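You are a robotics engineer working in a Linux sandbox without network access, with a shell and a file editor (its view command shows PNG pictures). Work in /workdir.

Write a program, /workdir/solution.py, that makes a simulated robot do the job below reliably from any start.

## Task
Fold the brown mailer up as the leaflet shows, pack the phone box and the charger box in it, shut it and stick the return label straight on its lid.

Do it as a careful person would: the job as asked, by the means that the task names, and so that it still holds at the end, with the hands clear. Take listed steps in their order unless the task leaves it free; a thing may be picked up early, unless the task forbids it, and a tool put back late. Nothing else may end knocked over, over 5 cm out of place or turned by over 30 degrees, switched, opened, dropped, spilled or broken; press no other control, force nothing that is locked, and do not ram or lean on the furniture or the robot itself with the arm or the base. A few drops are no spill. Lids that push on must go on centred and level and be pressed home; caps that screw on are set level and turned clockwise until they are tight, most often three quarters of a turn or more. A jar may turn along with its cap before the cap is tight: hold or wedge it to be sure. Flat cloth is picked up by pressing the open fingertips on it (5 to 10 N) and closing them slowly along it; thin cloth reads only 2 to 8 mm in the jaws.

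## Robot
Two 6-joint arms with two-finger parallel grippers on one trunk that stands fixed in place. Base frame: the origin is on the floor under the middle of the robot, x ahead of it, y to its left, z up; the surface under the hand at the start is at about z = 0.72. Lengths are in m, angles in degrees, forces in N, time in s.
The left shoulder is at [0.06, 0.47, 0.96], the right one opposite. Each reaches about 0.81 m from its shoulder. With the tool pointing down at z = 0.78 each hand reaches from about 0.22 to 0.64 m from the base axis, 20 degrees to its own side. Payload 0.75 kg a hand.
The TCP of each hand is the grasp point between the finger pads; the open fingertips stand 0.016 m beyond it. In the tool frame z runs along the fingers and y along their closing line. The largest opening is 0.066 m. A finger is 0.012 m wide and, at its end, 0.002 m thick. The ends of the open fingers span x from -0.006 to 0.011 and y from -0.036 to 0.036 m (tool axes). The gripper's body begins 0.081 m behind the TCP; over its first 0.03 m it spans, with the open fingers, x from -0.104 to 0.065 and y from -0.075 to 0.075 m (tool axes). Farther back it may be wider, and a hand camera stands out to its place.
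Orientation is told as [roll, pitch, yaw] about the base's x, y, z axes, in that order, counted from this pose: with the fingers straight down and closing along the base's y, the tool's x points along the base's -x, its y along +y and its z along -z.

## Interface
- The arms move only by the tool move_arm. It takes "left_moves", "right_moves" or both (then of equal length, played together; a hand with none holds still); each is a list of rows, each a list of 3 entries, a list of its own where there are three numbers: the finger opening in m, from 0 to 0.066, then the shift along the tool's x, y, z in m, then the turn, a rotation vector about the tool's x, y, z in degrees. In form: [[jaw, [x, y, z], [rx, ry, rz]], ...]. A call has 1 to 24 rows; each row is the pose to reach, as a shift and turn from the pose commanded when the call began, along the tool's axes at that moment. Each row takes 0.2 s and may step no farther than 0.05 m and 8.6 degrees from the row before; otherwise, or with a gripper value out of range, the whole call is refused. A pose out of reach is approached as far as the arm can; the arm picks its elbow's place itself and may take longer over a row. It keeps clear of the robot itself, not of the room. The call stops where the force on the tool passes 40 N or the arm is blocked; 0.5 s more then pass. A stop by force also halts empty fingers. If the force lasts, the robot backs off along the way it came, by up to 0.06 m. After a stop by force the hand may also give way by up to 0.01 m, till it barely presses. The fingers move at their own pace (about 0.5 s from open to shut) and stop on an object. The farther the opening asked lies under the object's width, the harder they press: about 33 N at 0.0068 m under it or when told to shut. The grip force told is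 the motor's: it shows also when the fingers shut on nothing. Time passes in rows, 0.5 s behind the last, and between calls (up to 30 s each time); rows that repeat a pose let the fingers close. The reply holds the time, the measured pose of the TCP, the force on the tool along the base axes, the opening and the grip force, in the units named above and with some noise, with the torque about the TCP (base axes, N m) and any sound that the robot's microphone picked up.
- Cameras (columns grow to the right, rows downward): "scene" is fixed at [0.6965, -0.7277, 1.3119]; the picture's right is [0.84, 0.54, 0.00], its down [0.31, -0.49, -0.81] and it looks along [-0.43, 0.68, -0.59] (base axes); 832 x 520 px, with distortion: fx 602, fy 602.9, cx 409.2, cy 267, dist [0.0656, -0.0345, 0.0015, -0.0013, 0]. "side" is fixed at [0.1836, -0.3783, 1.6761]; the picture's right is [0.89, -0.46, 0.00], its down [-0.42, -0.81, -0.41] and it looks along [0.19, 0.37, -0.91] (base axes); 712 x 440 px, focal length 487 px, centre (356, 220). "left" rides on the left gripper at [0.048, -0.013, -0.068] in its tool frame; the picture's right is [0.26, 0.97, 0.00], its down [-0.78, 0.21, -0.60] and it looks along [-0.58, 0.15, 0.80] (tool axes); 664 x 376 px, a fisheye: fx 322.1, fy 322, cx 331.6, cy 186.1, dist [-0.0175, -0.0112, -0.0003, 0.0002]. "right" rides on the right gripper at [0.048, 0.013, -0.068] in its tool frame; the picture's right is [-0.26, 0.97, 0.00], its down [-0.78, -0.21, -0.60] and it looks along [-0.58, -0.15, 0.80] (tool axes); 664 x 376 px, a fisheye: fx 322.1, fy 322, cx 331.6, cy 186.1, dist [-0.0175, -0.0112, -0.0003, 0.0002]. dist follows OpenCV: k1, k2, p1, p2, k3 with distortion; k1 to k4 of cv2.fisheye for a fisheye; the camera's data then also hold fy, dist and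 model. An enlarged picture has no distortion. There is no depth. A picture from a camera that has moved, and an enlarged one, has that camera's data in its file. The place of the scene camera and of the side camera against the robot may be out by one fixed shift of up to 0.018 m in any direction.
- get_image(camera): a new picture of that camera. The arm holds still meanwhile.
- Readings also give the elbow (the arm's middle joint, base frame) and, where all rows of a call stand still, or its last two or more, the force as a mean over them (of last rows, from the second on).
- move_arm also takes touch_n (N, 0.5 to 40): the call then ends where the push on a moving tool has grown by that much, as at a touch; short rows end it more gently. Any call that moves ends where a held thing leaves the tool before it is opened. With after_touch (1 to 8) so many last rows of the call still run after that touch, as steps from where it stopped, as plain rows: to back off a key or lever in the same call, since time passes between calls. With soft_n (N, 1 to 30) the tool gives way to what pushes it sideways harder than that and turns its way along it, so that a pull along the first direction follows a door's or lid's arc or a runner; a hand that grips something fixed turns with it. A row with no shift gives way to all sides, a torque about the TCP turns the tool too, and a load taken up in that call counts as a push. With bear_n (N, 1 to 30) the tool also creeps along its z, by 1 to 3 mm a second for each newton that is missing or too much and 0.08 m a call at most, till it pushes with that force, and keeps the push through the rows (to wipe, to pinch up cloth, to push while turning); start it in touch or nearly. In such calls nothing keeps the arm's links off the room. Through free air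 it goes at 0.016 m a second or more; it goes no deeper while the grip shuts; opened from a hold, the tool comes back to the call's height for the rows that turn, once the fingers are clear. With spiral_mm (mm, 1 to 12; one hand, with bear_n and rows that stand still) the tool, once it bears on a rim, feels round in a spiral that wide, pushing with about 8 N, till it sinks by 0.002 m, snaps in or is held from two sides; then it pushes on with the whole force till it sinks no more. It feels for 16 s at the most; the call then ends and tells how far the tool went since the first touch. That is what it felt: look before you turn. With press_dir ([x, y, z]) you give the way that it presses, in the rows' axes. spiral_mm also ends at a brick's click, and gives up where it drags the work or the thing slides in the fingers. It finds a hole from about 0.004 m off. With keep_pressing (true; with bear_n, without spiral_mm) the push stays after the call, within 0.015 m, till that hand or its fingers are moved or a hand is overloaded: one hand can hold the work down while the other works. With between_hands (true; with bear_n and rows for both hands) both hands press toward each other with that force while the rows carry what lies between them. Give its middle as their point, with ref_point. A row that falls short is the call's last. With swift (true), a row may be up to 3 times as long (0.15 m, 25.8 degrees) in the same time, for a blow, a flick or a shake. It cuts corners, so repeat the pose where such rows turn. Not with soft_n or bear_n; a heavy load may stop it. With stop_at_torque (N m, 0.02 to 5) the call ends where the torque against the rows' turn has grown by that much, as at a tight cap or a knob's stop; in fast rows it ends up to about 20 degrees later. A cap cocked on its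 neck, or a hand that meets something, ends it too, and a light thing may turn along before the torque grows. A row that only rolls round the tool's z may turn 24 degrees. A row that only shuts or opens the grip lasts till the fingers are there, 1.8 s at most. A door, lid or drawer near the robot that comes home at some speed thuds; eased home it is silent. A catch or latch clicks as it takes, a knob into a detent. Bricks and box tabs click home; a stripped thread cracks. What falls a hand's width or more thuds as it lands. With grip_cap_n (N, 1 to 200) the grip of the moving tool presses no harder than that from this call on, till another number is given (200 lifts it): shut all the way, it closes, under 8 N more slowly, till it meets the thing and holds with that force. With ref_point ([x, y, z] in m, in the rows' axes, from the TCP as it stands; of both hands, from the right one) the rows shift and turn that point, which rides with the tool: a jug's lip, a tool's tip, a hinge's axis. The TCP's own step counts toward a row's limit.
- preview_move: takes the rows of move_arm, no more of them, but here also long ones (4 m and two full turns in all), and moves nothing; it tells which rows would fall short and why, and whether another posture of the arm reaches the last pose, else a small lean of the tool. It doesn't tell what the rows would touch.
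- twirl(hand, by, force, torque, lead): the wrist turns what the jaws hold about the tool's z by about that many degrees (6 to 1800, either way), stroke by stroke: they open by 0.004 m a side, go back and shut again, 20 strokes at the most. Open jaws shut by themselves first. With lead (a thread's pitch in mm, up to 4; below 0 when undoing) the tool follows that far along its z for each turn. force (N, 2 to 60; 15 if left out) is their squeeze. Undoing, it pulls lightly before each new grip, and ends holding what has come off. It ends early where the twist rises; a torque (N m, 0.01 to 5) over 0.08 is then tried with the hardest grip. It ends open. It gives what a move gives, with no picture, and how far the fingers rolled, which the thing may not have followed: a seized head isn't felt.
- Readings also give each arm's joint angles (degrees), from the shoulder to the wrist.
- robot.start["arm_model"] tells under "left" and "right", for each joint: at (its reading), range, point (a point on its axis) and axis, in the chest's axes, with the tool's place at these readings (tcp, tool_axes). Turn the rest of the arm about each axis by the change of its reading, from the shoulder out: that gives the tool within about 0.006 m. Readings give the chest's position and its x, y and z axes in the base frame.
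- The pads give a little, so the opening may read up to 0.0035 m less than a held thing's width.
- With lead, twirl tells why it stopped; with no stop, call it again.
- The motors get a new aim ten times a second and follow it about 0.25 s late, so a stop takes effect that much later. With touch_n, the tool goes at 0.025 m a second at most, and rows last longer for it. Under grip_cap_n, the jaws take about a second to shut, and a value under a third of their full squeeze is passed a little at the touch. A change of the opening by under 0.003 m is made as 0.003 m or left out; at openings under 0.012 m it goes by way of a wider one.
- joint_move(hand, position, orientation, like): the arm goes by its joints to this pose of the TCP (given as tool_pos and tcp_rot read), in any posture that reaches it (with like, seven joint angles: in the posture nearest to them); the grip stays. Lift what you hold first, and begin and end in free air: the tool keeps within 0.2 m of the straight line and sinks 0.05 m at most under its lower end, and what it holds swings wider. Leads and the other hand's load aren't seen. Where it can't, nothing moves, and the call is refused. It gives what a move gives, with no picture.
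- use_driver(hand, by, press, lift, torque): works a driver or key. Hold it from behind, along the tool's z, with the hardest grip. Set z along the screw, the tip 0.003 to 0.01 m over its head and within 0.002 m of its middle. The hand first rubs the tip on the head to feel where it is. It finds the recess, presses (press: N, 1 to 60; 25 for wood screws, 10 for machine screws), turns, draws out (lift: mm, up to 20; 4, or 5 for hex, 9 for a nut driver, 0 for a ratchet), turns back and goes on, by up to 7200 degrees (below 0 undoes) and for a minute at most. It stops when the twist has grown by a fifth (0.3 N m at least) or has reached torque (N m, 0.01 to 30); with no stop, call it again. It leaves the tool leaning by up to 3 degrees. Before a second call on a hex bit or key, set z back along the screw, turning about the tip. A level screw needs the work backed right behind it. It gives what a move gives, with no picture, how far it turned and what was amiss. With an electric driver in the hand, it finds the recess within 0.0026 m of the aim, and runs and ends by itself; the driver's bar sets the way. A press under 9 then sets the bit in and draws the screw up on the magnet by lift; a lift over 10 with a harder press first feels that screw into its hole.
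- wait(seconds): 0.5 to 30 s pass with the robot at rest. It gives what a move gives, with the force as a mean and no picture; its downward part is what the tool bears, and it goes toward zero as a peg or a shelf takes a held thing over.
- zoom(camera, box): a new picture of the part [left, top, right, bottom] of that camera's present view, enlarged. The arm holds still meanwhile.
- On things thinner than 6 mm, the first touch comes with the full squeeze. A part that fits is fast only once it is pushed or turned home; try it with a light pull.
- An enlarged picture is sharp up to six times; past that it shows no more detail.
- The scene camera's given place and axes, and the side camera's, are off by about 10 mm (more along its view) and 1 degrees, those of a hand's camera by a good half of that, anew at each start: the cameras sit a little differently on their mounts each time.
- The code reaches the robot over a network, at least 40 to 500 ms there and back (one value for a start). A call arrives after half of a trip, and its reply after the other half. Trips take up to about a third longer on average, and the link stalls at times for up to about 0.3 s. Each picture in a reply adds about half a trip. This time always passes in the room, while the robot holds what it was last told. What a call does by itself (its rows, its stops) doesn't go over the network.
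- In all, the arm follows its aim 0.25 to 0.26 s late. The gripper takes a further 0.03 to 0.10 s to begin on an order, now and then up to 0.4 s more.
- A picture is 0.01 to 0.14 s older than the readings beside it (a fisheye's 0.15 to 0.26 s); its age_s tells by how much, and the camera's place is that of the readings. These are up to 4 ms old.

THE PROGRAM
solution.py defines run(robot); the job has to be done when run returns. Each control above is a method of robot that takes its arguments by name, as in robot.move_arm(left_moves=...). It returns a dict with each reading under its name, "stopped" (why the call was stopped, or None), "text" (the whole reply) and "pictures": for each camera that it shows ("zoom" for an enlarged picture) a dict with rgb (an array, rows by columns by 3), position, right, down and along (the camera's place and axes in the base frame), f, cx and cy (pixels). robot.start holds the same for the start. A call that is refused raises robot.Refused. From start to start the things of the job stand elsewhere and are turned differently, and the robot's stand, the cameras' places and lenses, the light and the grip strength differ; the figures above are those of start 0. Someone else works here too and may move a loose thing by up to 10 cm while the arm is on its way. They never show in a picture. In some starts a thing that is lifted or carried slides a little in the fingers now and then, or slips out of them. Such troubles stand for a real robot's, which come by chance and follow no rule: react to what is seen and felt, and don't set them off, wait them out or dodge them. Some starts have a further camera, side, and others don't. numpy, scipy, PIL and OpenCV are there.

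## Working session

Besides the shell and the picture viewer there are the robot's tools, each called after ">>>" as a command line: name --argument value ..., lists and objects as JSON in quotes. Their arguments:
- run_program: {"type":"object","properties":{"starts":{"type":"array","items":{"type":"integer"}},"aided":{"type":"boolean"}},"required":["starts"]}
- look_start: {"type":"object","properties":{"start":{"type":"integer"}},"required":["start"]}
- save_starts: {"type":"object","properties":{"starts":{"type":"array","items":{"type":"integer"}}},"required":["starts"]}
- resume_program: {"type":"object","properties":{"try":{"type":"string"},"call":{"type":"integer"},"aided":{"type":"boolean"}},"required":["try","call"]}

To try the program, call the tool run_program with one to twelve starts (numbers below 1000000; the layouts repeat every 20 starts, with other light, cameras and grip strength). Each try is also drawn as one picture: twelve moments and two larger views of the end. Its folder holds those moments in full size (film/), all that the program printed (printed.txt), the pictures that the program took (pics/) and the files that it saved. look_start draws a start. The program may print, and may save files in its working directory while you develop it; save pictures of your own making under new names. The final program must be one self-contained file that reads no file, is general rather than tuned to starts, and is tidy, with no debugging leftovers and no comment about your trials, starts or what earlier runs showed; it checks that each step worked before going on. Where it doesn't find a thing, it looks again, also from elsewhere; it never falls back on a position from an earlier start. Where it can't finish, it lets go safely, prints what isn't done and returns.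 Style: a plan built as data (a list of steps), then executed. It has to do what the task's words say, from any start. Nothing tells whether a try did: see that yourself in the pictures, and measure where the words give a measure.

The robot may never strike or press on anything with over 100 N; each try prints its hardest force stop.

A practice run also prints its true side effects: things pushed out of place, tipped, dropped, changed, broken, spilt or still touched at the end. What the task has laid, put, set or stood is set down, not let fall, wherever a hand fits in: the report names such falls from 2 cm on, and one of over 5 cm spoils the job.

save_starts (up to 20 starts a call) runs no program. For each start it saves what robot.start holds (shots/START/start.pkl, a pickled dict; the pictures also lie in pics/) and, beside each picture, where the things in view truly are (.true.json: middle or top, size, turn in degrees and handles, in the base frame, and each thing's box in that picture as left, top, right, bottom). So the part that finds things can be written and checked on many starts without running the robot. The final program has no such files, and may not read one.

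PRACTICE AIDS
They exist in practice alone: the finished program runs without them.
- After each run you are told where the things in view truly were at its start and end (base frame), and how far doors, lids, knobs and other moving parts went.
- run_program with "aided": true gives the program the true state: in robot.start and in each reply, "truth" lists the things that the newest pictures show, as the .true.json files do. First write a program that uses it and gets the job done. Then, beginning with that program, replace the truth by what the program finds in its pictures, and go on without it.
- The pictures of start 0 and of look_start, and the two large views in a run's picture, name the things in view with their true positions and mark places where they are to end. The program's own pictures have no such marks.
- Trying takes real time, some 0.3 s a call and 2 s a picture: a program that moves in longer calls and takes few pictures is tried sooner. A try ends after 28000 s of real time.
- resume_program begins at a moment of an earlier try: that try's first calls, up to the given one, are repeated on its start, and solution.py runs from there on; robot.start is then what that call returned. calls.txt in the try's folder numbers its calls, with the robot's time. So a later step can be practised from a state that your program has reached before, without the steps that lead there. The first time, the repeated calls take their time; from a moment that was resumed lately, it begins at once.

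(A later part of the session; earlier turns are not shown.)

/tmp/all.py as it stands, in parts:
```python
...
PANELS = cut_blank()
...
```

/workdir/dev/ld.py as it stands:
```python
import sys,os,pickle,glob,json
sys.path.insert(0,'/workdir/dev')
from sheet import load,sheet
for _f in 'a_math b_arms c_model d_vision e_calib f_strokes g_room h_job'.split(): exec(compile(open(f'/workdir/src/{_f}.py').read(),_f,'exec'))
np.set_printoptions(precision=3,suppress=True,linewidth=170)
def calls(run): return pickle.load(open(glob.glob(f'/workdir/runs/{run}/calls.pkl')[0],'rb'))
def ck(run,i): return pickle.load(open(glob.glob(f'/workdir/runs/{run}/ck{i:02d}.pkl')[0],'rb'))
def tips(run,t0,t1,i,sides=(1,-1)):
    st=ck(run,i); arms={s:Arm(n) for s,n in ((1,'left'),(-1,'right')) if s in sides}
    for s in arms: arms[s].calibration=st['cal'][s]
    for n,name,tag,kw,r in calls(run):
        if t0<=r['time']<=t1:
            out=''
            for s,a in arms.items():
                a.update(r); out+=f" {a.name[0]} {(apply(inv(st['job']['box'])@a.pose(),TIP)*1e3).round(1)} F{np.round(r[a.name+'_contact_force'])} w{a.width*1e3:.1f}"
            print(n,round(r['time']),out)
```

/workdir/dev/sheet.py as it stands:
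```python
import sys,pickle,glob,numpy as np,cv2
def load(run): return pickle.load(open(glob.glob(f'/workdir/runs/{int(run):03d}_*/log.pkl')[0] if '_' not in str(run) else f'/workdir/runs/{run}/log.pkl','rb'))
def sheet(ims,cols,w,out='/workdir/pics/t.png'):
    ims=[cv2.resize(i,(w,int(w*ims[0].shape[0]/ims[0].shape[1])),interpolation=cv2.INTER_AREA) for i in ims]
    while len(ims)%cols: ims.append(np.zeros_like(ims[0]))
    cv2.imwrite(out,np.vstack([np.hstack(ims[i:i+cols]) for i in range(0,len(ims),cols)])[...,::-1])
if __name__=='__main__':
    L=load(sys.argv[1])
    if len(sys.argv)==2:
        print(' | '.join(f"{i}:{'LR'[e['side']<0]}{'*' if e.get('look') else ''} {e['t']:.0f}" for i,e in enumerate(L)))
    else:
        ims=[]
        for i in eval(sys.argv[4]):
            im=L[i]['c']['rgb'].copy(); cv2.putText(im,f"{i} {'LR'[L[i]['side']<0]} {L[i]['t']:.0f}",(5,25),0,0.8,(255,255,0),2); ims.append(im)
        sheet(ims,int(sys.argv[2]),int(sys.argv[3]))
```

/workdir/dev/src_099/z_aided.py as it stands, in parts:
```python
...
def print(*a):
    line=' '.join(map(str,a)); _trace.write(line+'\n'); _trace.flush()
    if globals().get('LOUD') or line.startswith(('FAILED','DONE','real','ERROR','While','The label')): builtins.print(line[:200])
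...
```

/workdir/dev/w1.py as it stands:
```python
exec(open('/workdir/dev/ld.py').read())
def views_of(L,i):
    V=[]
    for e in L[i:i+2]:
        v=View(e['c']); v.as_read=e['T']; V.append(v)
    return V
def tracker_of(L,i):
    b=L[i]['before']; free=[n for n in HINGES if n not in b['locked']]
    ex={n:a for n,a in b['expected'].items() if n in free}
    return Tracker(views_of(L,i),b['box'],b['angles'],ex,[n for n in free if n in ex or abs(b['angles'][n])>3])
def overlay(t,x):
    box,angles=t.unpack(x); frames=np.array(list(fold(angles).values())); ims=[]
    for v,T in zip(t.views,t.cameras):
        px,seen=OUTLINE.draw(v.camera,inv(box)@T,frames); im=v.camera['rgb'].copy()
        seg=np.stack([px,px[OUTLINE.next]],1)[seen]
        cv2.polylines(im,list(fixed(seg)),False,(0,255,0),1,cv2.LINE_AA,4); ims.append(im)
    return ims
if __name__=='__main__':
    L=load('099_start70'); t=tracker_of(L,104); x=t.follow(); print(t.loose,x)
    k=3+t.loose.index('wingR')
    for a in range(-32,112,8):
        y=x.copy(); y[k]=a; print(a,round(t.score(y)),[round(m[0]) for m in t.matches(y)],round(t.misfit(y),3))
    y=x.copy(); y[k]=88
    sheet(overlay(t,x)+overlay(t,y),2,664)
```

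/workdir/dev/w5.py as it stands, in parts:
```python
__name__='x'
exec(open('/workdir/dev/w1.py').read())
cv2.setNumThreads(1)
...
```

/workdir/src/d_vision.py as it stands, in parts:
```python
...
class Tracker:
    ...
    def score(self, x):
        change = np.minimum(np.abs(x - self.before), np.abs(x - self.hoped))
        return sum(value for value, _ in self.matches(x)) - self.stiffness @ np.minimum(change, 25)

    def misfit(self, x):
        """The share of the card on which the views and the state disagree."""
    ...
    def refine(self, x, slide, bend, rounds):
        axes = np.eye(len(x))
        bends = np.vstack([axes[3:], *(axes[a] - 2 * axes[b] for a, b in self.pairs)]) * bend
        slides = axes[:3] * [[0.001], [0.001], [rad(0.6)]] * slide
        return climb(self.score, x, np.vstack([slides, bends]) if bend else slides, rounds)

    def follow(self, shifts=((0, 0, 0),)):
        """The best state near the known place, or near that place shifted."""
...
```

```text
truly, parts that move: brown mailer right inner wall turns from 90 (shut) to 0 (open) degrees: 0 at the start, -0.1 to 30.6 on the way, 10.4 at the end; brown mailer right back ear turns from 90 (shut) to 0 (open) degrees: 0 at the start, -22.4 to 154.8 on the way, 81.3 at the end; brown mailer right wall top turns from 90 (shut) to 0 (open) degrees: 0 at the start, -0.4 to 9.1 on the way, -0.1 at the end; brown mailer right outer wall turns from 90 (shut) to 0 (open) degrees: -0 at the start, -5.7 to 1.4 on the way, 0.4 at the end; brown mailer right lid wing turns from 90 (shut) to 0 (open) degrees: 0 at the start, 0 to 0.7 on the way, 0.5 at the end; brown mailer right front ear turns from 90 (shut) to 0 (open) degrees: -0 at the start, -27.9 to 165.3 on the way, 87.6 at the end; brown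 mailer back wall turns from 90 (shut) to 0 (open) degrees: -0 at the start, -0.1 to 86.3 on the way, 85.2 at the end; brown mailer left back ear turns from 90 (shut) to 0 (open) degrees: 0 at the start, -28.6 to 172 on the way, 87.8 at the end
While trying to roll the left side over: the inner wall has not stayed down
While trying to roll the left side over: stopped in row 7 (left hand): the force on the tool passed its limit at 40 N (the readings are from after the stop); the commanded pose is now the measured one
While trying to roll the left side over: the inner wall has not stayed down
While trying to roll the left side over: stopped in row 8 (left hand): the force on the tool passed its limit at 40 N (the readings are from after the stop); the commanded pose is now the measured one
While trying to roll the left side over: the inner wall has not stayed down
FAILED roll the left side over
real 825

start 119: the program ran to its end; ended at 1391 s after 826 calls; force stops 0; side effects: none; picture: runs/102_start119/film.png
truly, at the start (base frame, m): brown mailer middle [0.336, -0.048, 0.721], turned -86.0 degrees; phone box middle [0.507, 0.196, 0.729], turned 116.0 degrees; brown mailer inside top [0.34, -0.048, 0.723], turned -86.0 degrees; charger box middle [0.275, 0.219, 0.729], turned -125.0 degrees; return label middle [0.404, -0.301, 0.795], turned -118.0 degrees; brown mailer left inner wall middle [0.324, 0.144, 0.721], turned to 0.0 degrees (shut 90.0, open 0.0); brown mailer left wall top middle [0.326, 0.112, 0.721], turned to 0.0 degrees (shut 90.0, open 0.0); brown mailer left back ear middle [0.413, 0.077, 0.721], turned to 0.0 degrees (shut 90.0, open 0.0); brown mailer left outer wall middle [0.328, 0.079, 0.721], turned to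 -0.0 degrees (shut 90.0, open 0.0); brown mailer right wall top middle [0.347, -0.209, 0.721], turned to 0.0 degrees (shut 90.0, open 0.0); brown mailer right outer wall middle [0.345, -0.176, 0.721], turned to -0.0 degrees (shut 90.0, open 0.0); brown mailer right inner wall middle [0.349, -0.241, 0.721], turned to 0.0 degrees (shut 90.0, open 0.0); label feeder middle [0.442, -0.321, 0.757], turned -118.0 degrees; brown mailer right back ear middle [0.429, -0.162, 0.721], turned to 0.0 degrees (shut 90.0, open 0.0); brown mailer left lid wing middle [0.5, 0.071, 0.721], turned to 0.0 degrees (shut 90.0, open 0.0); brown mailer right front ear middle [0.26, -0.173, 0.721], turned to -0.0 degrees (shut 90.0, open 0.0)
truly, at the end (base frame, m): brown mailer middle [0.4, 0.02, 0.721], turned -80.0 degrees; phone box middle [0.411, 0.023, 0.732], turned 100.0 degrees; brown mailer inside top [0.404, 0.02, 0.723], turned -80.0 degrees; charger box middle [0.399, 0.023, 0.75], turned -80.0 degrees; return label middle [0.407, -0.003, 0.78], turned -80.0 degrees; label feeder middle [0.442, -0.321, 0.757], turned -118.0 degrees; brown mailer left wall top middle [0.384, 0.114, 0.78], turned to 91.1 degrees (shut 90.0, open 0.0); brown mailer right wall top middle [0.417, -0.074, 0.78], turned to 94.1 degrees (shut 90.0, open 0.0); brown mailer left outer wall middle [0.383, 0.117, 0.751], turned to 89.5 degrees (shut 90.0, open 0.0); brown mailer right outer wall middle [0.417, -0.077, 0.751], turned to 89.6 degrees (shut 90.0, open 0.0); brown mailer left lid wing middle [0.386, 0.106, 0.757], turned to 88.9 degrees (shut 90.0, open 0.0); brown mailer left inner wall middle [0.385, 0.11, 0.751], turned to 88.2 degrees (shut 90.0, open 0.0); brown mailer right lid wing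 middle [0.416, -0.066, 0.756], turned to 88.9 degrees (shut 90.0, open 0.0); brown mailer left back ear middle [0.414, 0.119, 0.749], turned to 89.5 degrees (shut 90.0, open 0.0); brown mailer left front ear middle [0.352, 0.108, 0.75], turned to 89.5 degrees (shut 90.0, open 0.0); brown mailer right inner wall middle [0.416, -0.07, 0.751], turned to 85.2 degrees (shut 90.0, open 0.0)
truly, parts that move: brown mailer left inner wall turns from 90 (shut) to 0 (open) degrees: 0 at the start, 0 to 111 on the way, 88.2 at the end; brown mailer left wall top turns from 90 (shut) to 0 (open) degrees: 0 at the start, -0.1 to 96.7 on the way, 91.1 at the end; brown mailer left back ear turns from 90 (shut) to 0 (open) degrees: 0 at the start, -28.8 to 153 on the way, 89.5 at the end; brown mailer left outer wall turns from 90 (shut) to 0 (open) degrees: -0 at the start, -0.2 to 90.5 on the way, 89.5 at the end; brown mailer right wall top turns from 90 (shut) to 0 (open) degrees: 0 at the start, -0.5 to 97.9 on the way, 94.1 at the end; brown mailer right outer wall turns from 90 (shut) to 0 (open) degrees: -0 at the start, -3.4 to 90.3 on the way, 89.6 at the end; brown mailer right inner wall turns from 90 (shut) to 0 (open) degrees: 0 at the start, 0 to 110.3 on the way, 85.2 at the end; brown mailer right back ear turns from 90 (shut) to 0 (open) degrees: 0 at the start, -21.5 to 156.9 on the way, 89.5 at the end
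DONE @ 826
real 864

start 110: the program ran to its end; ended at 1541 s after 951 calls; force stops 0; side effects: none; picture: runs/102_start110/film.png
truly, at the start (base frame, m): brown mailer middle [0.289, 0.063, 0.721], turned -117.0 degrees; phone box middle [0.588, 0.257, 0.729], turned 97.0 degrees; brown mailer inside top [0.293, 0.062, 0.723], turned -117.0 degrees; charger box middle [0.586, 0.107, 0.729], turned 72.0 degrees; return label middle [0.439, -0.277, 0.795], turned -108.0 degrees; brown mailer right lid wing middle [0.393, -0.111, 0.721], turned to 0.0 degrees (shut 90.0, open 0.0); brown mailer right back ear middle [0.311, -0.082, 0.721], turned to 0.0 degrees (shut 90.0, open 0.0); label feeder middle [0.48, -0.29, 0.757], turned -108.0 degrees; brown mailer lid middle [0.441, -0.013, 0.721], turned to -0.0 degrees (shut 90.0, open 0.0); brown mailer left wall top middle [0.361, 0.207, 0.721], turned to 0.0 degrees (shut 90.0, open 0.0); brown mailer left inner wall middle [0.376, 0.236, 0.721], turned to 0.0 degrees (shut 90.0, open 0.0); brown mailer left outer wall middle [0.347, 0.178, 0.721], turned to -0.0 degrees (shut 90.0, open 0.0); brown mailer tuck flap middle [0.514, -0.049, 0.721], turned to -0.0 degrees (shut 90.0, open 0.0); brown mailer right wall top middle [0.217, -0.08, 0.721], turned to 0.0 degrees (shut 90.0, open 0.0); brown mailer back wall middle [0.366, 0.025, 0.721], turned to -0.0 degrees (shut 90.0, open 0.0); brown mailer left front ear middle [0.267, 0.209, 0.721], turned to -0.0 degrees (shut 90.0, open 0.0)
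truly, at the end (base frame, m): brown mailer middle [0.408, -0.005, 0.721], turned -89.0 degrees; phone box middle [0.419, -0.002, 0.732], turned 92.0 degrees; brown mailer inside top [0.412, -0.005, 0.723], turned -89.0 degrees; charger box middle [0.409, -0.001, 0.75], turned 90.0 degrees; return label middle [0.408, -0.026, 0.78], turned -88.0 degrees; label feeder middle [0.48, -0.29, 0.757], turned -108.0 degrees; brown mailer right wall top middle [0.41, -0.1, 0.78], turned to 93.2 degrees (shut 90.0, open 0.0); brown mailer left wall top middle [0.406, 0.09, 0.781], turned to 88.2 degrees (shut 90.0, open 0.0); brown mailer right outer wall middle [0.41, -0.103, 0.751], turned to 89.5 degrees (shut 90.0, open 0.0); brown mailer left outer wall middle [0.405, 0.094, 0.751], turned to 89.5 degrees (shut 90.0, open 0.0); brown mailer right lid wing middle [0.411, -0.092, 0.756], turned to 88.9 degrees (shut 90.0, open 0.0); brown mailer right inner wall middle [0.41, -0.096, 0.751], turned to 86.1 degrees (shut 90.0, open 0.0); brown mailer left lid wing middle [0.406, 0.082, 0.757], turned to 88.9 degrees (shut 90.0, open 0.0); brown mailer right front ear middle [0.378, -0.101, 0.75], turned to 89.5 degrees (shut 90.0, open 0.0); brown mailer left inner wall middle [0.406, 0.086, 0.752], turned to 91.1 degrees (shut 90.0, open 0.0); brown mailer right back ear middle [0.441, -0.099, 0.749], turned to 89.5 degrees (shut 90.0, open 0.0)
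truly, parts that move: brown mailer right lid wing turns from 90 (shut) to 0 (open) degrees: 0 at the start, -0.1 to 95.3 on the way, 88.9 at the end; brown mailer right back ear turns from 90 (shut) to 0 (open) degrees: 0 at the start, -20 to 162.8 on the way, 89.5 at the end; brown mailer lid turns from 90 (shut) to 0 (open) degrees: -0 at the start, -5.5 to 91.3 on the way, 91.3 at the end; brown mailer left wall top turns from 90 (shut) to 0 (open) degrees: 0 at the start, -0.1 to 94.3 on the way, 88.2 at the end; brown mailer left inner wall turns from 90 (shut) to 0 (open) degrees: 0 at the start, 0 to 110.5 on the way, 91.1 at the end; brown mailer left outer wall turns from 90 (shut) to 0 (open) degrees: -0 at the start, -0.2 to 90.5 on the way, 89.5 at the end; brown mailer tuck flap turns from 90 (shut) to 0 (open) degrees: -0 at the start, -1.4 to 119.1 on the way, 88.2 at the end; brown mailer right wall top turns from 90 (shut) to 0 (open) degrees: 0 at the start, -0.2 to 97.8 on the way, 93.2 at the end
DONE @ 951
real 940

start 102: the program ran to its end; ended at 1574 s after 862 calls; force stops 0; side effects: none; picture: runs/102_start102/film.png
truly, at the start (base frame, m): brown mailer middle [0.263, -0.011, 0.721], turned -106.0 degrees; phone box middle [0.521, 0.186, 0.729], turned -61.0 degrees; brown mailer inside top [0.267, -0.012, 0.723], turned -106.0 degrees; charger box middle [0.412, 0.263, 0.729], turned -58.0 degrees; return label middle [0.425, -0.266, 0.795], turned -121.0 degrees; brown mailer right lid wing middle [0.397, -0.163, 0.721], turned to 0.0 degrees (shut 90.0, open 0.0); brown mailer lid middle [0.427, -0.058, 0.721], turned to -0.0 degrees (shut 90.0, open 0.0); brown mailer right back ear middle [0.311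, -0.15, 0.721], turned to 0.0 degrees (shut 90.0, open 0.0); brown mailer back wall middle [0.346, -0.035, 0.721], turned to -0.0 degrees (shut 90.0, open 0.0); brown mailer tuck flap middle [0.504, -0.08, 0.721], turned to -0.0 degrees (shut 90.0, open 0.0); label feeder middle [0.462, -0.288, 0.757], turned -121.0 degrees; brown mailer left lid wing middle [0.457, 0.046, 0.721], turned to 0.0 degrees (shut 90.0, open 0.0); brown mailer right outer wall middle [0.227, -0.134, 0.721], turned to -0.0 degrees (shut 90.0, open 0.0); brown mailer right wall top middle [0.218, -0.166, 0.721], turned to 0.0 degrees (shut 90.0, open 0.0); brown mailer left inner wall middle [0.316, 0.174, 0.721], turned to 0.0 degrees (shut 90.0, open 0.0); brown mailer left back ear middle [0.377, 0.081, 0.721], turned to 0.0 degrees (shut 90.0, open 0.0)
truly, at the end (base frame, m): brown mailer middle [0.405, -0.001, 0.721], turned -86.0 degrees; phone box middle [0.417, -0.002, 0.732], turned -86.0 degrees; brown mailer inside top [0.409, -0.001, 0.723], turned -86.0 degrees; charger box middle [0.407, 0.001, 0.75], turned -86.0 degrees; return label middle [0.411, -0.023, 0.78], turned -87.0 degrees; label feeder middle [0.462, -0.288, 0.757], turned -121.0 degrees; brown mailer right wall top middle [0.412, -0.096, 0.78], turned to 93.2 degrees (shut 90.0, open 0.0); brown mailer left wall top middle [0.398, 0.094, 0.78], turned to 92.6 degrees (shut 90.0, open 0.0); brown mailer right outer wall middle [0.413, -0.099, 0.751], turned to 89.6 degrees (shut 90.0, open 0.0); brown mailer left outer wall middle [0.398, 0.097, 0.751], turned to 89.5 degrees (shut 90.0, open 0.0); brown mailer right lid wing middle [0.413, -0.088, 0.756], turned to 88.7 degrees (shut 90.0, open 0.0); brown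 mailer right inner wall middle [0.412, -0.092, 0.751], turned to 86.4 degrees (shut 90.0, open 0.0); brown mailer right back ear middle [0.443, -0.093, 0.749], turned to 89.5 degrees (shut 90.0, open 0.0); brown mailer left lid wing middle [0.4, 0.086, 0.757], turned to 88.9 degrees (shut 90.0, open 0.0); brown mailer left inner wall middle [0.399, 0.09, 0.751], turned to 86.7 degrees (shut 90.0, open 0.0); brown mailer left front ear middle [0.367, 0.092, 0.75], turned to 89.5 degrees (shut 90.0, open 0.0)
truly, parts that move: brown mailer right lid wing turns from 90 (shut) to 0 (open) degrees: 0 at the start, -0.1 to 96 on the way, 88.7 at the end; brown mailer lid turns from 90 (shut) to 0 (open) degrees: -0 at the start, -6.1 to 91.4 on the way, 91.4 at the end; brown mailer right back ear turns from 90 (shut) to 0 (open) degrees: 0 at the start, -11.7 to 163.1 on the way, 89.5 at the end; brown mailer back wall turns from 90 (shut) to 0 (open) degrees: -0 at the start, -0.6 to 91.3 on the way, 91 at the end; brown mailer tuck flap turns from 90 (shut) to 0 (open) degrees: -0 at the start, -0.2 to 117.1 on the way, 88.1 at the end; brown mailer left lid wing turns from 90 (shut) to 0 (open) degrees: 0 at the start, -1.4 to 94.3 on the way, 88.9 at the end; brown mailer right outer wall turns from 90 (shut) to 0 (open) degrees: -0 at the start, -1.8 to 90.4 on the way, 89.6 at the end; brown mailer right wall top turns from 90 (shut) to 0 (open) degrees: 0 at the start, -0.2 to 97.1 on the way, 93.2 at the end
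DONE @ 862
real 934

start 104: the program ran to its end; ended at 1709 s after 851 calls; force stops 0; side effects: none; picture: runs/102_start104/film.png
truly, at the start (base frame, m): brown mailer middle [0.294, 0.004, 0.721], turned -84.0 degrees; phone box middle [0.471, 0.245, 0.729], turned 47.0 degrees; brown mailer inside top [0.298, 0.004, 0.723], turned -84.0 degrees; charger box middle [0.588, 0.176, 0.729], turned 5.0 degrees; return label middle [0.452, -0.274, 0.795], turned -110.0 degrees; brown mailer right back ear middle [0.39, -0.107, 0.721], turned to 0.0 degrees (shut 90.0, open 0.0); brown mailer right wall top middle [0.31, -0.156, 0.721], turned to 0.0 degrees (shut 90.0, open 0.0); brown mailer right inner wall middle [0.314, -0.189, 0.721], turned to 0.0 degrees (shut 90.0, open 0.0); brown mailer right outer wall middle [0.307, -0.124, 0.721], turned to -0.0 degrees (shut 90.0, open 0.0); brown mailer right lid wing middle [0.476, -0.088, 0.721], turned to 0.0 degrees (shut 90.0, open 0.0); label feeder middle [0.493, -0.289, 0.757], turned -110.0 degrees; brown mailer left lid wing middle [0.454, 0.129, 0.721], turned to 0.0 degrees (shut 90.0, open 0.0); brown mailer left back ear middle [0.367, 0.131, 0.721], turned to 0.0 degrees (shut 90.0, open 0.0); brown mailer back wall middle [0.38, 0.012, 0.721], turned to -0.0 degrees (shut 90.0, open 0.0); brown mailer right front ear middle [0.222, -0.124, 0.721], turned to -0.0 degrees (shut 90.0, open 0.0); brown mailer left inner wall middle [0.275, 0.196, 0.721], turned to 0.0 degrees (shut 90.0, open 0.0)
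truly, at the end (base frame, m): brown mailer middle [0.403, 0.001, 0.721], turned -78.0 degrees; phone box middle [0.413, 0.006, 0.732], turned -78.0 degrees; brown mailer inside top [0.407, 0.001, 0.723], turned -78.0 degrees; charger box middle [0.402, 0.001, 0.75], turned -77.0 degrees; return label middle [0.409, -0.019, 0.781], turned -77.0 degrees; label feeder middle [0.493, -0.289, 0.757], turned -110.0 degrees; brown mailer right wall top middle [0.423, -0.093, 0.78], turned to 94.8 degrees (shut 90.0, open 0.0); brown mailer left wall top middle [0.384, 0.094, 0.781], turned to 87.6 degrees (shut 90.0, open 0.0); brown mailer right outer wall middle [0.423, -0.096, 0.751], turned to 89.6 degrees (shut 90.0, open 0.0); brown mailer left outer wall middle [0.383, 0.097, 0.751], turned to 89.5 degrees (shut 90.0, open 0.0); brown mailer right lid wing middle [0.422, -0.085, 0.756], turned to 88.3 degrees (shut 90.0, open 0.0); brown mailer right inner wall middle [0.422, -0.089, 0.751], turned to 85.1 degrees (shut 90.0, open 0.0); brown mailer right front ear middle [0.392, -0.099, 0.75], turned to 89.5 degrees (shut 90.0, open 0.0); brown mailer right back ear middle [0.453, -0.086, 0.749], turned to 89.5 degrees (shut 90.0, open 0.0); brown mailer left lid wing middle [0.386, 0.086, 0.757], turned to 88.9 degrees (shut 90.0, open 0.0); brown mailer left inner wall middle [0.385, 0.09, 0.752], turned to 91.7 degrees (shut 90.0, open 0.0)
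truly, parts that move: brown mailer right back ear turns from 90 (shut) to 0 (open) degrees: 0 at the start, -16.5 to 170.1 on the way, 89.5 at the end; brown mailer right wall top turns from 90 (shut) to 0 (open) degrees: 0 at the start, -0.7 to 98 on the way, 94.8 at the end; brown mailer right inner wall turns from 90 (shut) to 0 (open) degrees: 0 at the start, -0.1 to 119.6 on the way, 85.1 at the end; brown mailer right outer wall turns from 90 (shut) to 0 (open) degrees: -0 at the start, -3.8 to 90.4 on the way, 89.6 at the end; brown mailer right lid wing turns from 90 (shut) to 0 (open) degrees: 0 at the start, -0.4 to 96.9 on the way, 88.3 at the end; brown mailer left lid wing turns from 90 (shut) to 0 (open) degrees: 0 at the start, -0.7 to 96.6 on the way, 88.9 at the end; brown mailer left back ear turns from 90 (shut) to 0 (open) degrees: 0 at the start, -27.2 to 166.9 on the way, 89.5 at the end; brown mailer back wall turns from 90 (shut) to 0 (open) degrees: -0 at the start, -0.2 to 91.3 on the way, 91 at the end
While trying to pack the charger box: the charger box has moved
DONE @ 851
real 970

start 105: the program ran to its end; ended at 1561 s after 922 calls; force stops 0; side effects: none; picture: runs/102_start105/film.png
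truly, at the start (base frame, m): brown mailer middle [0.275, 0.039, 0.721], turned -120.0 degrees; phone box middle [0.508, 0.264, 0.729], turned 86.0 degrees; brown mailer inside top [0.278, 0.037, 0.723], turned -120.0 degrees; charger box middle [0.41, 0.29, 0.729], turned -76.0 degrees; return label middle [0.424, -0.303, 0.795], turned -102.0 degrees; brown mailer right back ear middle [0.289, -0.108, 0.721], turned to 0.0 degrees (shut 90.0, open 0.0); brown mailer right lid wing middle [0.37, -0.141, 0.721], turned to 0.0 degrees (shut 90.0, open 0.0); brown mailer back wall middle [0.35, -0.004, 0.721], turned to -0.0 degrees (shut 90.0, open 0.0); brown mailer lid middle [0.423, -0.046, 0.721], turned to -0.0 degrees (shut 90.0, open 0.0); brown mailer right outer wall middle [0.211, -0.073, 0.721], turned to -0.0 degrees (shut 90.0, open 0.0); brown mailer left inner wall middle [0.371, 0.206, 0.721], turned to 0.0 degrees (shut 90.0, open 0.0); brown mailer tuck flap middle [0.493, -0.086, 0.721], turned to -0.0 degrees (shut 90.0, open 0.0); brown mailer right wall top middle [0.195, -0.101, 0.721], turned to 0.0 degrees (shut 90.0, open 0.0); brown mailer left wall top middle [0.355, 0.178, 0.721], turned to 0.0 degrees (shut 90.0, open 0.0); brown mailer left outer wall middle [0.338, 0.15, 0.721], turned to -0.0 degrees (shut 90.0, open 0.0); brown mailer right inner wall middle [0.179, -0.129, 0.721], turned to 0.0 degrees (shut 90.0, open 0.0)
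truly, at the end (base frame, m): brown mailer middle [0.403, 0.001, 0.721], turned -82.0 degrees; phone box middle [0.414, 0.003, 0.732], turned 98.0 degrees; brown mailer inside top [0.407, 0.002, 0.723], turned -82.0 degrees; charger box middle [0.402, 0.004, 0.75], turned -83.0 degrees; return label middle [0.408, -0.021, 0.78], turned -83.0 degrees; label feeder middle [0.466, -0.312, 0.757], turned -102.0 degrees; brown mailer left wall top middle [0.39, 0.096, 0.781], turned to 87.2 degrees (shut 90.0, open 0.0); brown mailer right wall top middle [0.416, -0.093, 0.78], turned to 91.4 degrees (shut 90.0, open 0.0); brown mailer left outer wall middle [0.389, 0.099, 0.751], turned to 89.5 degrees (shut 90.0, open 0.0); brown mailer right outer wall middle [0.416, -0.096, 0.751], turned to 89.5 degrees (shut 90.0, open 0.0); brown mailer left lid wing middle [0.392, 0.088, 0.757], turned to 88.9 degrees (shut 90.0, open 0.0); brown mailer left inner wall middle [0.39, 0.092, 0.752], turned to 92.2 degrees (shut 90.0, open 0.0); brown mailer left front ear middle [0.358, 0.091, 0.75], turned to 89.5 degrees (shut 90.0, open 0.0); brown mailer left back ear middle [0.421, 0.1, 0.749], turned to 89.5 degrees (shut 90.0, open 0.0); brown mailer right lid wing middle [0.415, -0.085, 0.756], turned to 88.9 degrees (shut 90.0, open 0.0); brown mailer right inner wall middle [0.415, -0.089, 0.751], turned to 87.9 degrees (shut 90.0, open 0.0)
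truly, parts that move: brown mailer right back ear turns from 90 (shut) to 0 (open) degrees: 0 at the start, -20.1 to 160.6 on the way, 89.5 at the end; brown mailer right lid wing turns from 90 (shut) to 0 (open) degrees: 0 at the start, -0.6 to 95.4 on the way, 88.9 at the end; brown mailer back wall turns from 90 (shut) to 0 (open) degrees: -0 at the start, -0.4 to 91.3 on the way, 91.1 at the end; brown mailer lid turns from 90 (shut) to 0 (open) degrees: -0 at the start, -5.4 to 91.3 on the way, 91.3 at the end; brown mailer right outer wall turns from 90 (shut) to 0 (open) degrees: -0 at the start, -3.8 to 90.4 on the way, 89.5 at the end; brown mailer left inner wall turns from 90 (shut) to 0 (open) degrees: 0 at the start, 0 to 117.3 on the way, 92.2 at the end; brown mailer tuck flap turns from 90 (shut) to 0 (open) degrees: -0 at the start, -1.1 to 121.2 on the way, 88.3 at the end; brown mailer right wall top turns from 90 (shut) to 0 (open) degrees: 0 at the start, -0.1 to 97.4 on the way, 91.4 at the end
DONE @ 922
real 932

start 107: the program ran to its end; ended at 1441 s after 823 calls; force stops 0; side effects: none; picture: runs/102_start107/film.png
truly, at the start (base frame, m): brown mailer middle [0.357, 0.071, 0.721], turned -106.0 degrees; phone box middle [0.569, 0.298, 0.729], turned 69.0 degrees; brown mailer inside top [0.361, 0.07, 0.723], turned -106.0 degrees; charger box middle [0.314, 0.309, 0.729], turned -54.0 degrees; return label middle [0.478, -0.252, 0.795], turned -70.0 degrees; brown mailer right front ear middle [0.242, -0.02, 0.721], turned to -0.0 degrees (shut 90.0, open 0.0); brown mailer right outer wall middle [0.321, -0.051, 0.721], turned to -0.0 degrees (shut 90.0, open 0.0); brown mailer right wall top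 middle [0.312, -0.083, 0.721], turned to 0.0 degrees (shut 90.0, open 0.0); brown mailer right inner wall middle [0.303, -0.114, 0.721], turned to 0.0 degrees (shut 90.0, open 0.0); brown mailer left front ear middle [0.31, 0.21, 0.721], turned to -0.0 degrees (shut 90.0, open 0.0); brown mailer front wall middle [0.275, 0.096, 0.721], turned to 0.0 degrees (shut 90.0, open 0.0); brown mailer right back ear middle [0.405, -0.067, 0.721], turned to 0.0 degrees (shut 90.0, open 0.0); brown mailer left wall top middle [0.403, 0.226, 0.721], turned to 0.0 degrees (shut 90.0, open 0.0); brown mailer left inner wall middle [0.412, 0.257, 0.721], turned to 0.0 degrees (shut 90.0, open 0.0); brown mailer left outer wall middle [0.394, 0.194, 0.721], turned to -0.0 degrees (shut 90.0, open 0.0); brown mailer back wall middle [0.44, 0.047, 0.721], turned to -0.0 degrees (shut 90.0, open 0.0)
truly, at the end (base frame, m): brown mailer middle [0.404, 0.002, 0.721], turned -89.0 degrees; phone box middle [0.415, 0.0, 0.732], turned -89.0 degrees; brown mailer inside top [0.408, 0.003, 0.723], turned -89.0 degrees; charger box middle [0.405, 0.007, 0.75], turned -90.0 degrees; return label middle [0.406, -0.019, 0.781], turned -90.0 degrees; label feeder middle [0.518, -0.238, 0.757], turned -70.0 degrees; brown mailer right wall top middle [0.406, -0.093, 0.78], turned to 94.8 degrees (shut 90.0, open 0.0); brown mailer left wall top middle [0.402, 0.098, 0.781], turned to 89.2 degrees (shut 90.0, open 0.0); silver charging socket middle [0.405, -0.355, 0.722], turned -90.0 degrees; brown mailer right outer wall middle [0.406, -0.096, 0.751], turned to 89.6 degrees (shut 90.0, open 0.0); brown mailer right lid wing middle [0.406, -0.085, 0.756], turned to 88.7 degrees (shut 90.0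, open 0.0); brown mailer left outer wall middle [0.402, 0.101, 0.751], turned to 89.5 degrees (shut 90.0, open 0.0); brown mailer right inner wall middle [0.406, -0.089, 0.751], turned to 84.7 degrees (shut 90.0, open 0.0); brown mailer right front ear middle [0.374, -0.093, 0.75], turned to 89.5 degrees (shut 90.0, open 0.0); brown mailer right back ear middle [0.437, -0.092, 0.749], turned to 89.5 degrees (shut 90.0, open 0.0); brown mailer left lid wing middle [0.403, 0.09, 0.757], turned to 88.9 degrees (shut 90.0, open 0.0)
truly, parts that move: brown mailer right front ear turns from 90 (shut) to 0 (open) degrees: -0 at the start, -20 to 165.8 on the way, 89.5 at the end; brown mailer right outer wall turns from 90 (shut) to 0 (open) degrees: -0 at the start, -3.2 to 90.4 on the way, 89.6 at the end; brown mailer right wall top turns from 90 (shut) to 0 (open) degrees: 0 at the start, -1 to 95.1 on the way, 94.8 at the end; brown mailer right inner wall turns from 90 (shut) to 0 (open) degrees: 0 at the start, 0 to 112.7 on the way, 84.7 at the end; brown mailer left front ear turns from 90 (shut) to 0 (open) degrees: -0 at the start, -26.9 to 166.1 on the way, 89.5 at the end; brown mailer front wall turns from 90 (shut) to 0 (open) degrees: 0 at the start, 0 to 146 on the way, 89.4 at the end; brown mailer right back ear turns from 90 (shut) to 0 (open) degrees: 0 at the start, -17.9 to 153.1 on the way, 89.5 at the end; brown mailer left wall top turns from 90 (shut) to 0 (open) degrees: 0 at the start, -0.2 to 90.6 on the way, 89.2 at the end
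DONE @ 823
real 870

start 109: the program ran to its end; ended at 1591 s after 810 calls; force stops 0; side effects: none; picture: runs/102_start109/film.png
truly, at the start (base frame, m): brown mailer middle [0.342, -0.013, 0.721], turned -113.0 degrees; phone box middle [0.529, 0.198, 0.729], turned 114.0 degrees; brown mailer inside top [0.345, -0.014, 0.723], turned -113.0 degrees; charger box middle [0.266, 0.251, 0.729], turned -116.0 degrees; return label middle [0.485, -0.296, 0.795], turned -103.0 degrees; brown mailer left inner wall middle [0.416, 0.165, 0.721], turned to 0.0 degrees (shut 90.0, open 0.0); brown mailer left wall top middle [0.403, 0.136, 0.721], turned to 0.0 degrees (shut 90.0, open 0.0); brown mailer left front ear middle [0.309, 0.13, 0.721], turned to -0.0 degrees (shut 90.0, open 0.0); brown mailer right outer wall middle [0.292, -0.131, 0.721], turned to -0.0 degrees (shut 90.0, open 0.0); brown mailer left outer wall middle [0.391, 0.105, 0.721], turned to -0.0 degrees (shut 90.0, open 0.0); brown mailer right back ear middle [0.374, -0.156, 0.721], turned to 0.0 degrees (shut 90.0, open 0.0); brown mailer right wall top middle [0.28, -0.162, 0.721], turned to 0.0 degrees (shut 90.0, open 0.0); brown mailer back wall middle [0.421, -0.046, 0.721], turned to -0.0 degrees (shut 90.0, open 0.0); brown mailer right inner wall middle [0.267, -0.191, 0.721], turned to 0.0 degrees (shut 90.0, open 0.0); brown mailer right front ear middle [0.217, -0.091, 0.721], turned to -0.0 degrees (shut 90.0, open 0.0); brown mailer front wall middle [0.262, 0.02, 0.721], turned to 0.0 degrees (shut 90.0, open 0.0)
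truly, at the end (base frame, m): brown mailer middle [0.401, 0.001, 0.721], turned -76.0 degrees; phone box middle [0.41, 0.003, 0.732], turned 104.0 degrees; brown mailer inside top [0.405, 0.002, 0.723], turned -76.0 degrees; charger box middle [0.402, 0.004, 0.75], turned -76.0 degrees; return label middle [0.406, -0.021, 0.78], turned -76.0 degrees; label feeder middle [0.527, -0.306, 0.757], turned -103.0 degrees; brown mailer right wall top middle [0.423, -0.091, 0.78], turned to 92.9 degrees (shut 90.0, open 0.0); brown mailer left wall top middle [0.378, 0.094, 0.781], turned to 89.3 degrees (shut 90.0, open 0.0); brown mailer right outer wall middle [0.424, -0.094, 0.751], turned to 89.5 degrees (shut 90.0, open 0.0); brown mailer left outer wall middle [0.377, 0.097, 0.751], turned to 89.5 degrees (shut 90.0, open 0.0); brown mailer right front ear middle [0.392, -0.099, 0.75], turned to 89.5 degrees (shut 90.0, open 0.0); brown mailer right lid wing middle [0.422, -0.083, 0.756], turned to 88.8 degrees (shut 90.0, open 0.0); brown mailer right inner wall middle [0.423, -0.087, 0.751], turned to 86.5 degrees (shut 90.0, open 0.0); brown mailer left back ear middle [0.408, 0.101, 0.749], turned to 89.5 degrees (shut 90.0, open 0.0); brown mailer left lid wing middle [0.38, 0.087, 0.757], turned to 88.9 degrees (shut 90.0, open 0.0); brown mailer left inner wall middle [0.379, 0.09, 0.752], turned to 90.1 degrees (shut 90.0, open 0.0)
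truly, parts that move: brown mailer left inner wall turns from 90 (shut) to 0 (open) degrees: 0 at the start, 0 to 115.1 on the way, 90.1 at the end; brown mailer left wall top turns from 90 (shut) to 0 (open) degrees: 0 at the start, -0.1 to 91.4 on the way, 89.3 at the end; brown mailer left front ear turns from 90 (shut) to 0 (open) degrees: -0 at the start, -18.9 to 164.9 on the way, 89.5 at the end; brown mailer right outer wall turns from 90 (shut) to 0 (open) degrees: -0 at the start, -0.2 to 90.5 on the way, 89.5 at the end; brown mailer left outer wall turns from 90 (shut) to 0 (open) degrees: -0 at the start, -2.5 to 91.2 on the way, 89.5 at the end; brown mailer right back ear turns from 90 (shut) to 0 (open) degrees: 0 at the start, -25.5 to 172 on the way, 89.5 at the end; brown mailer right wall top turns from 90 (shut) to 0 (open) degrees: 0 at the start, 0 to 98 on the way, 92.9 at the end; brown mailer back wall turns from 90 (shut) to 0 (open) degrees: -0 at the start, -0 to 91.3 on the way, 90.9 at the end
DONE @ 810
real 931
```

```bash
cd /workdir; sed -n '/^6 /,$p' runs/102_start108/trace.txt | cut -c1-200; python3 dev/sheet.py 102_start108 | tr '|' '\n' | tail -32 | tr '\n' '|'
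```

```text
6 fold the right ears in @287
  plan 49 opt0 [0.34 0.11] 4 tow=0 gap 22 margin 14 lee 10 things 4
  611s #44  | moved [-1  1] 0 
  plan 21 opt0 [0.339 0.111] 4 tow=None gap 22 margin 13 lee 10 things 4
  675s #46 front_earR=90 back_earR=84 | moved [0 4] 2 
7 fold the left ears in @335
  plan 29 opt0 [0.355 0.03 ] 0 tow=0 gap 33 margin 26 lee 10 things 4
  709s #48  | moved [-4 -3] 0 
  plan 1 opt0 [0.352 0.027] 0 tow=None gap 33 margin 22 lee 10 things 4
   ! 744 row 1 (left hand): the held thing left the tool
  782s #50 front=76 back=76 front_earL=92 back_earL=90 | moved [ 7 -9] -7 
8 lift the left side @390
  plan 3 opt0 [0.358 0.018] -7 tow=None gap 50 margin 29 lee 8 things 4
  839s #52 outerL=48 | moved [0 2] 0 
9 roll the left side over @421
  plan 3 opt0 [0.359 0.019] -7 tow=None gap 54 margin 29 lee 8 things 4
   ! 885 row 9 (left hand): the held thing left the tool
  953s #54 front=84 back=82 front_earL=81 back_earL=86 outerL=55 topL=90 innerL=8 | moved [-1 -1] -1  topL!35 innerL!72
While trying to roll the left side over: the inner wall has not stayed down
    at [('roll_side', 1983)] call 468 t 953 #56
  965s #58  | moved [0 0] 0  topL!35 innerL!72
  plan 3 opt0 [0.357 0.018] -7 tow=None gap 53 margin 27 lee 8 things 4
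   ! 1032 row 7 (left hand):  at 40 N 
While trying to roll the left side over: stopped in row 7 (left hand): the force on the tool passed its limit at 40 N (the readings are from after the stop); the commanded pose is now the measured one
    at [('roll_side', 1980), ('work', 1846), ('perform', 471)] call 502 t 1034 #60
  1065s #62  | moved [-1 -2] -1  topL!35 innerL!73
  plan 3 opt0 [0.356 0.016] -8 tow=None gap 56 margin 25 lee 8 things 4
  1159s #64 back=86 back_earL=81 | moved [1 1] -1  topL!35 innerL!73
While trying to roll the left side over: the inner wall has not stayed down
    at [('roll_side', 1983)] call 556 t 1159 #66
  1169s #68  | moved [0 0] 0  topL!35 innerL!73
  plan 3 opt0 [0.357 0.016] -8 tow=None gap 56 margin 26 lee 8 things 4
   ! 1235 row 8 (left hand):  at 40 N 
While trying to roll the left side over: stopped in row 8 (left hand): the force on the tool passed its limit at 40 N (the readings are from after the stop); the commanded pose is now the measured one
    at [('roll_side', 1980), ('work', 1846), ('perform', 471)] call 590 t 1237 #70
  1268s #72  | moved [-3 -4] -1  topL!35 innerL!73 back_earL!89
  plan 4 opt0 [0.353 0.012] -9 tow=None gap 57 margin 22 lee 8 things 4
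  1362s #74  | moved [0 1] -1  topL!35 innerL!73
While trying to roll the left side over: the inner wall has not stayed down
    at [('roll_side', 1983)] call 644 t 1362 #76
  1374s #78  | moved [0 0] 0  topL!35 innerL!73 front_earL!88
FAILED roll the left side over
settles [1.4 1.8 0.8]
real 825
 48:L* 709 | 49:R* 709 | 50:L* 782 | 51:R* 782 | 52:L* 839 | 53:R* 839 | 54:L* 953 | 55:R* 953 | 56:L 961 | 57:R 961 | 58:L* 965 | 59:R* 965 | 60:L 1036 | 61:R 1036 | 62:L* 1065 | 63:R* 1065 | 64:L* 1159 | 65:R* 1159 | 66:L 1164 | 67:R 1164 | 68:L* 1169 | 69:R* 1169 | 70:L 1239 | 71:R 1239 | 72:L* 1268 | 73:R* 1268 | 74:L* 1362 | 75:R* 1362 | 76:L 1369 | 77:R 1369 | 78:L* 1374 | 79:R* 1374|
```

```bash
cd /workdir; cat > /tmp/t.py <<'EOF'
__name__='x'
exec(open('/workdir/dev/w1.py').read())
L=load('102_start108'); t=tracker_of(L,54); x=t.follow(); print(t.loose,x,t.misfit(x),t.score(x))
y=x.copy(); y[3+t.loose.index('topL')]=35; y[3+t.loose.index('innerL')]=72; y[3+t.loose.index('outerL')]=50; y=t.refine(y,2,4,3); print(y,t.score(y),t.misfit(y))
sheet([overlay(t,x)[0],overlay(t,y)[0],L[54]['c']['rgb'],overlay(t,y)[1]],2,664)
tips('102_start108',860,945,9,(1,))
for i in (50,52,54): print({k:round(v['now']) for k,v in L[i]['truth'].items() if k in PANELS and k in L[i]['now']})
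EOF
python3 /tmp/t.py
```

```text
['front', 'back', 'front_earL', 'back_earL', 'outerL', 'topL', 'innerL', 'front_earR', 'back_earR', 'innerR'] [ 0.357  0.018 -0.131 84.    82.    81.    86.    55.    90.     8.    89.    82.    12.   ] 0.0 77442.71875
[ 0.358  0.018 -0.136 83.    82.    84.    85.    51.    35.    71.    89.    83.    12.   ] 77763.578125 0.0
430 860  l [-10.5 195.3 145.4] F[0. 1. 1.] w16.3
431 862  l [-28.5 203.7  69.1] F[-0.  1.  1.] w16.3
432 863  l [-28.6 202.7  70.4] F[ 4. -2. -2.] w16.3
433 869  l [-29.1  89.7  53.7] F[-4.  2. 17.] w28.3
434 880  l [-30.3  93.4  45.6] F[ 1. -2.  7.] w27.6
435 882  l [-29.3  89.8  45.9] F[-3.  2.  5.] w42.5
436 885  l [-28.3  86.9  26.8] F[-0.  2.  3.] w26.9
437 887  l [-28.7  86.5  27.3] F[-0.  0.  3.] w26.4
438 889  l [-28.7  87.7  27.3] F[-4. -4.  0.] w26.6
439 890  l [-28.5  92.3  27.9] F[ 3. -4.  1.] w10.6
440 892  l [-28.6  90.   28.9] F[-3.  3.  2.] w24.2
441 894  l [-29.4  92.7  28.5] F[-4.  5. -0.] w9.4
442 895  l [-29.3  92.   28.6] F[ 3. -6.  0.] w9.1
443 897  l [-29.3  93.   28.2] F[-4.  3.  3.] w8.2
444 900  l [-27.7  93.1  20.5] F[-3.  2. 17.] w8.6
445 903  l [-28.4  91.1  19.2] F[-0. -1.  2.] w13.9
446 904  l [-29.6  90.9  30.2] F[ 1. -3. -4.] w13.9
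447 906  l [-29.6  92.8  30.4] F[ 2. -3.  0.] w8.4
448 910  l [-27.   92.8  21.4] F[-4.  2. 26.] w8.4
449 912  l [-27.9  91.7  19.4] F[-2.  1.  2.] w14.6
450 914  l [-29.2  90.5  30.2] F[ 3. -4. -1.] w15.1
451 916  l [-29.1  92.2  30.7] F[ 3. -2. -0.] w8.2
452 920  l [-27.3  92.3  26.1] F[-6.  6. 35.] w8.4
453 923  l [-26.8  89.9  21.2] F[-0.  1.  2.] w14.4
454 924  l [-29.5  90.3  30.6] F[ 2. -3. -3.] w14.4
455 926  l [-29.4  92.   30.8] F[ 3. -4.  0.] w8.2
456 930  l [-27.7  91.9  26.3] F[-7.  5. 35.] w8.4
457 933  l [-27.7  89.8  20.9] F[-1. -1.  2.] w14.4
458 934  l [-30.5  93.8  19.7] F[ 3. -6. -4.] w36.5
459 938  l [-14.2 194.2 148. ] F[-1.  1. -3.] w36.5
460 940  l [-13.6 194.  148.5] F[-1. -1. -3.] w36.5
461 943  l [-13.2 194.2 149.3] F[ 0. -1. -2.] w36.5
462 944  l [-13.1 195.3 148.5] F[ 2. -0. -3.] w66.0
{'innerR': 10, 'back_earR': 82, 'topR': 0, 'outerR': 0, 'wingR': 1, 'front_earR': 88, 'innerL': 13, 'topL': 0, 'wingL': 0, 'front_earL': 92}
{'innerR': 10, 'back_earR': 82, 'topR': 0, 'wingR': 1, 'front_earR': 88, 'back_earL': 90, 'innerL': 15, 'topL': 1, 'outerL': 45, 'wingL': 0, 'front_earL': 92}
{'innerR': 10, 'back_earR': 82, 'topR': 0, 'wingR': 1, 'front_earR': 88, 'back_earL': 87, 'innerL': 72, 'topL': 35, 'outerL': 51, 'wingL': 0, 'front_earL': 87}
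```

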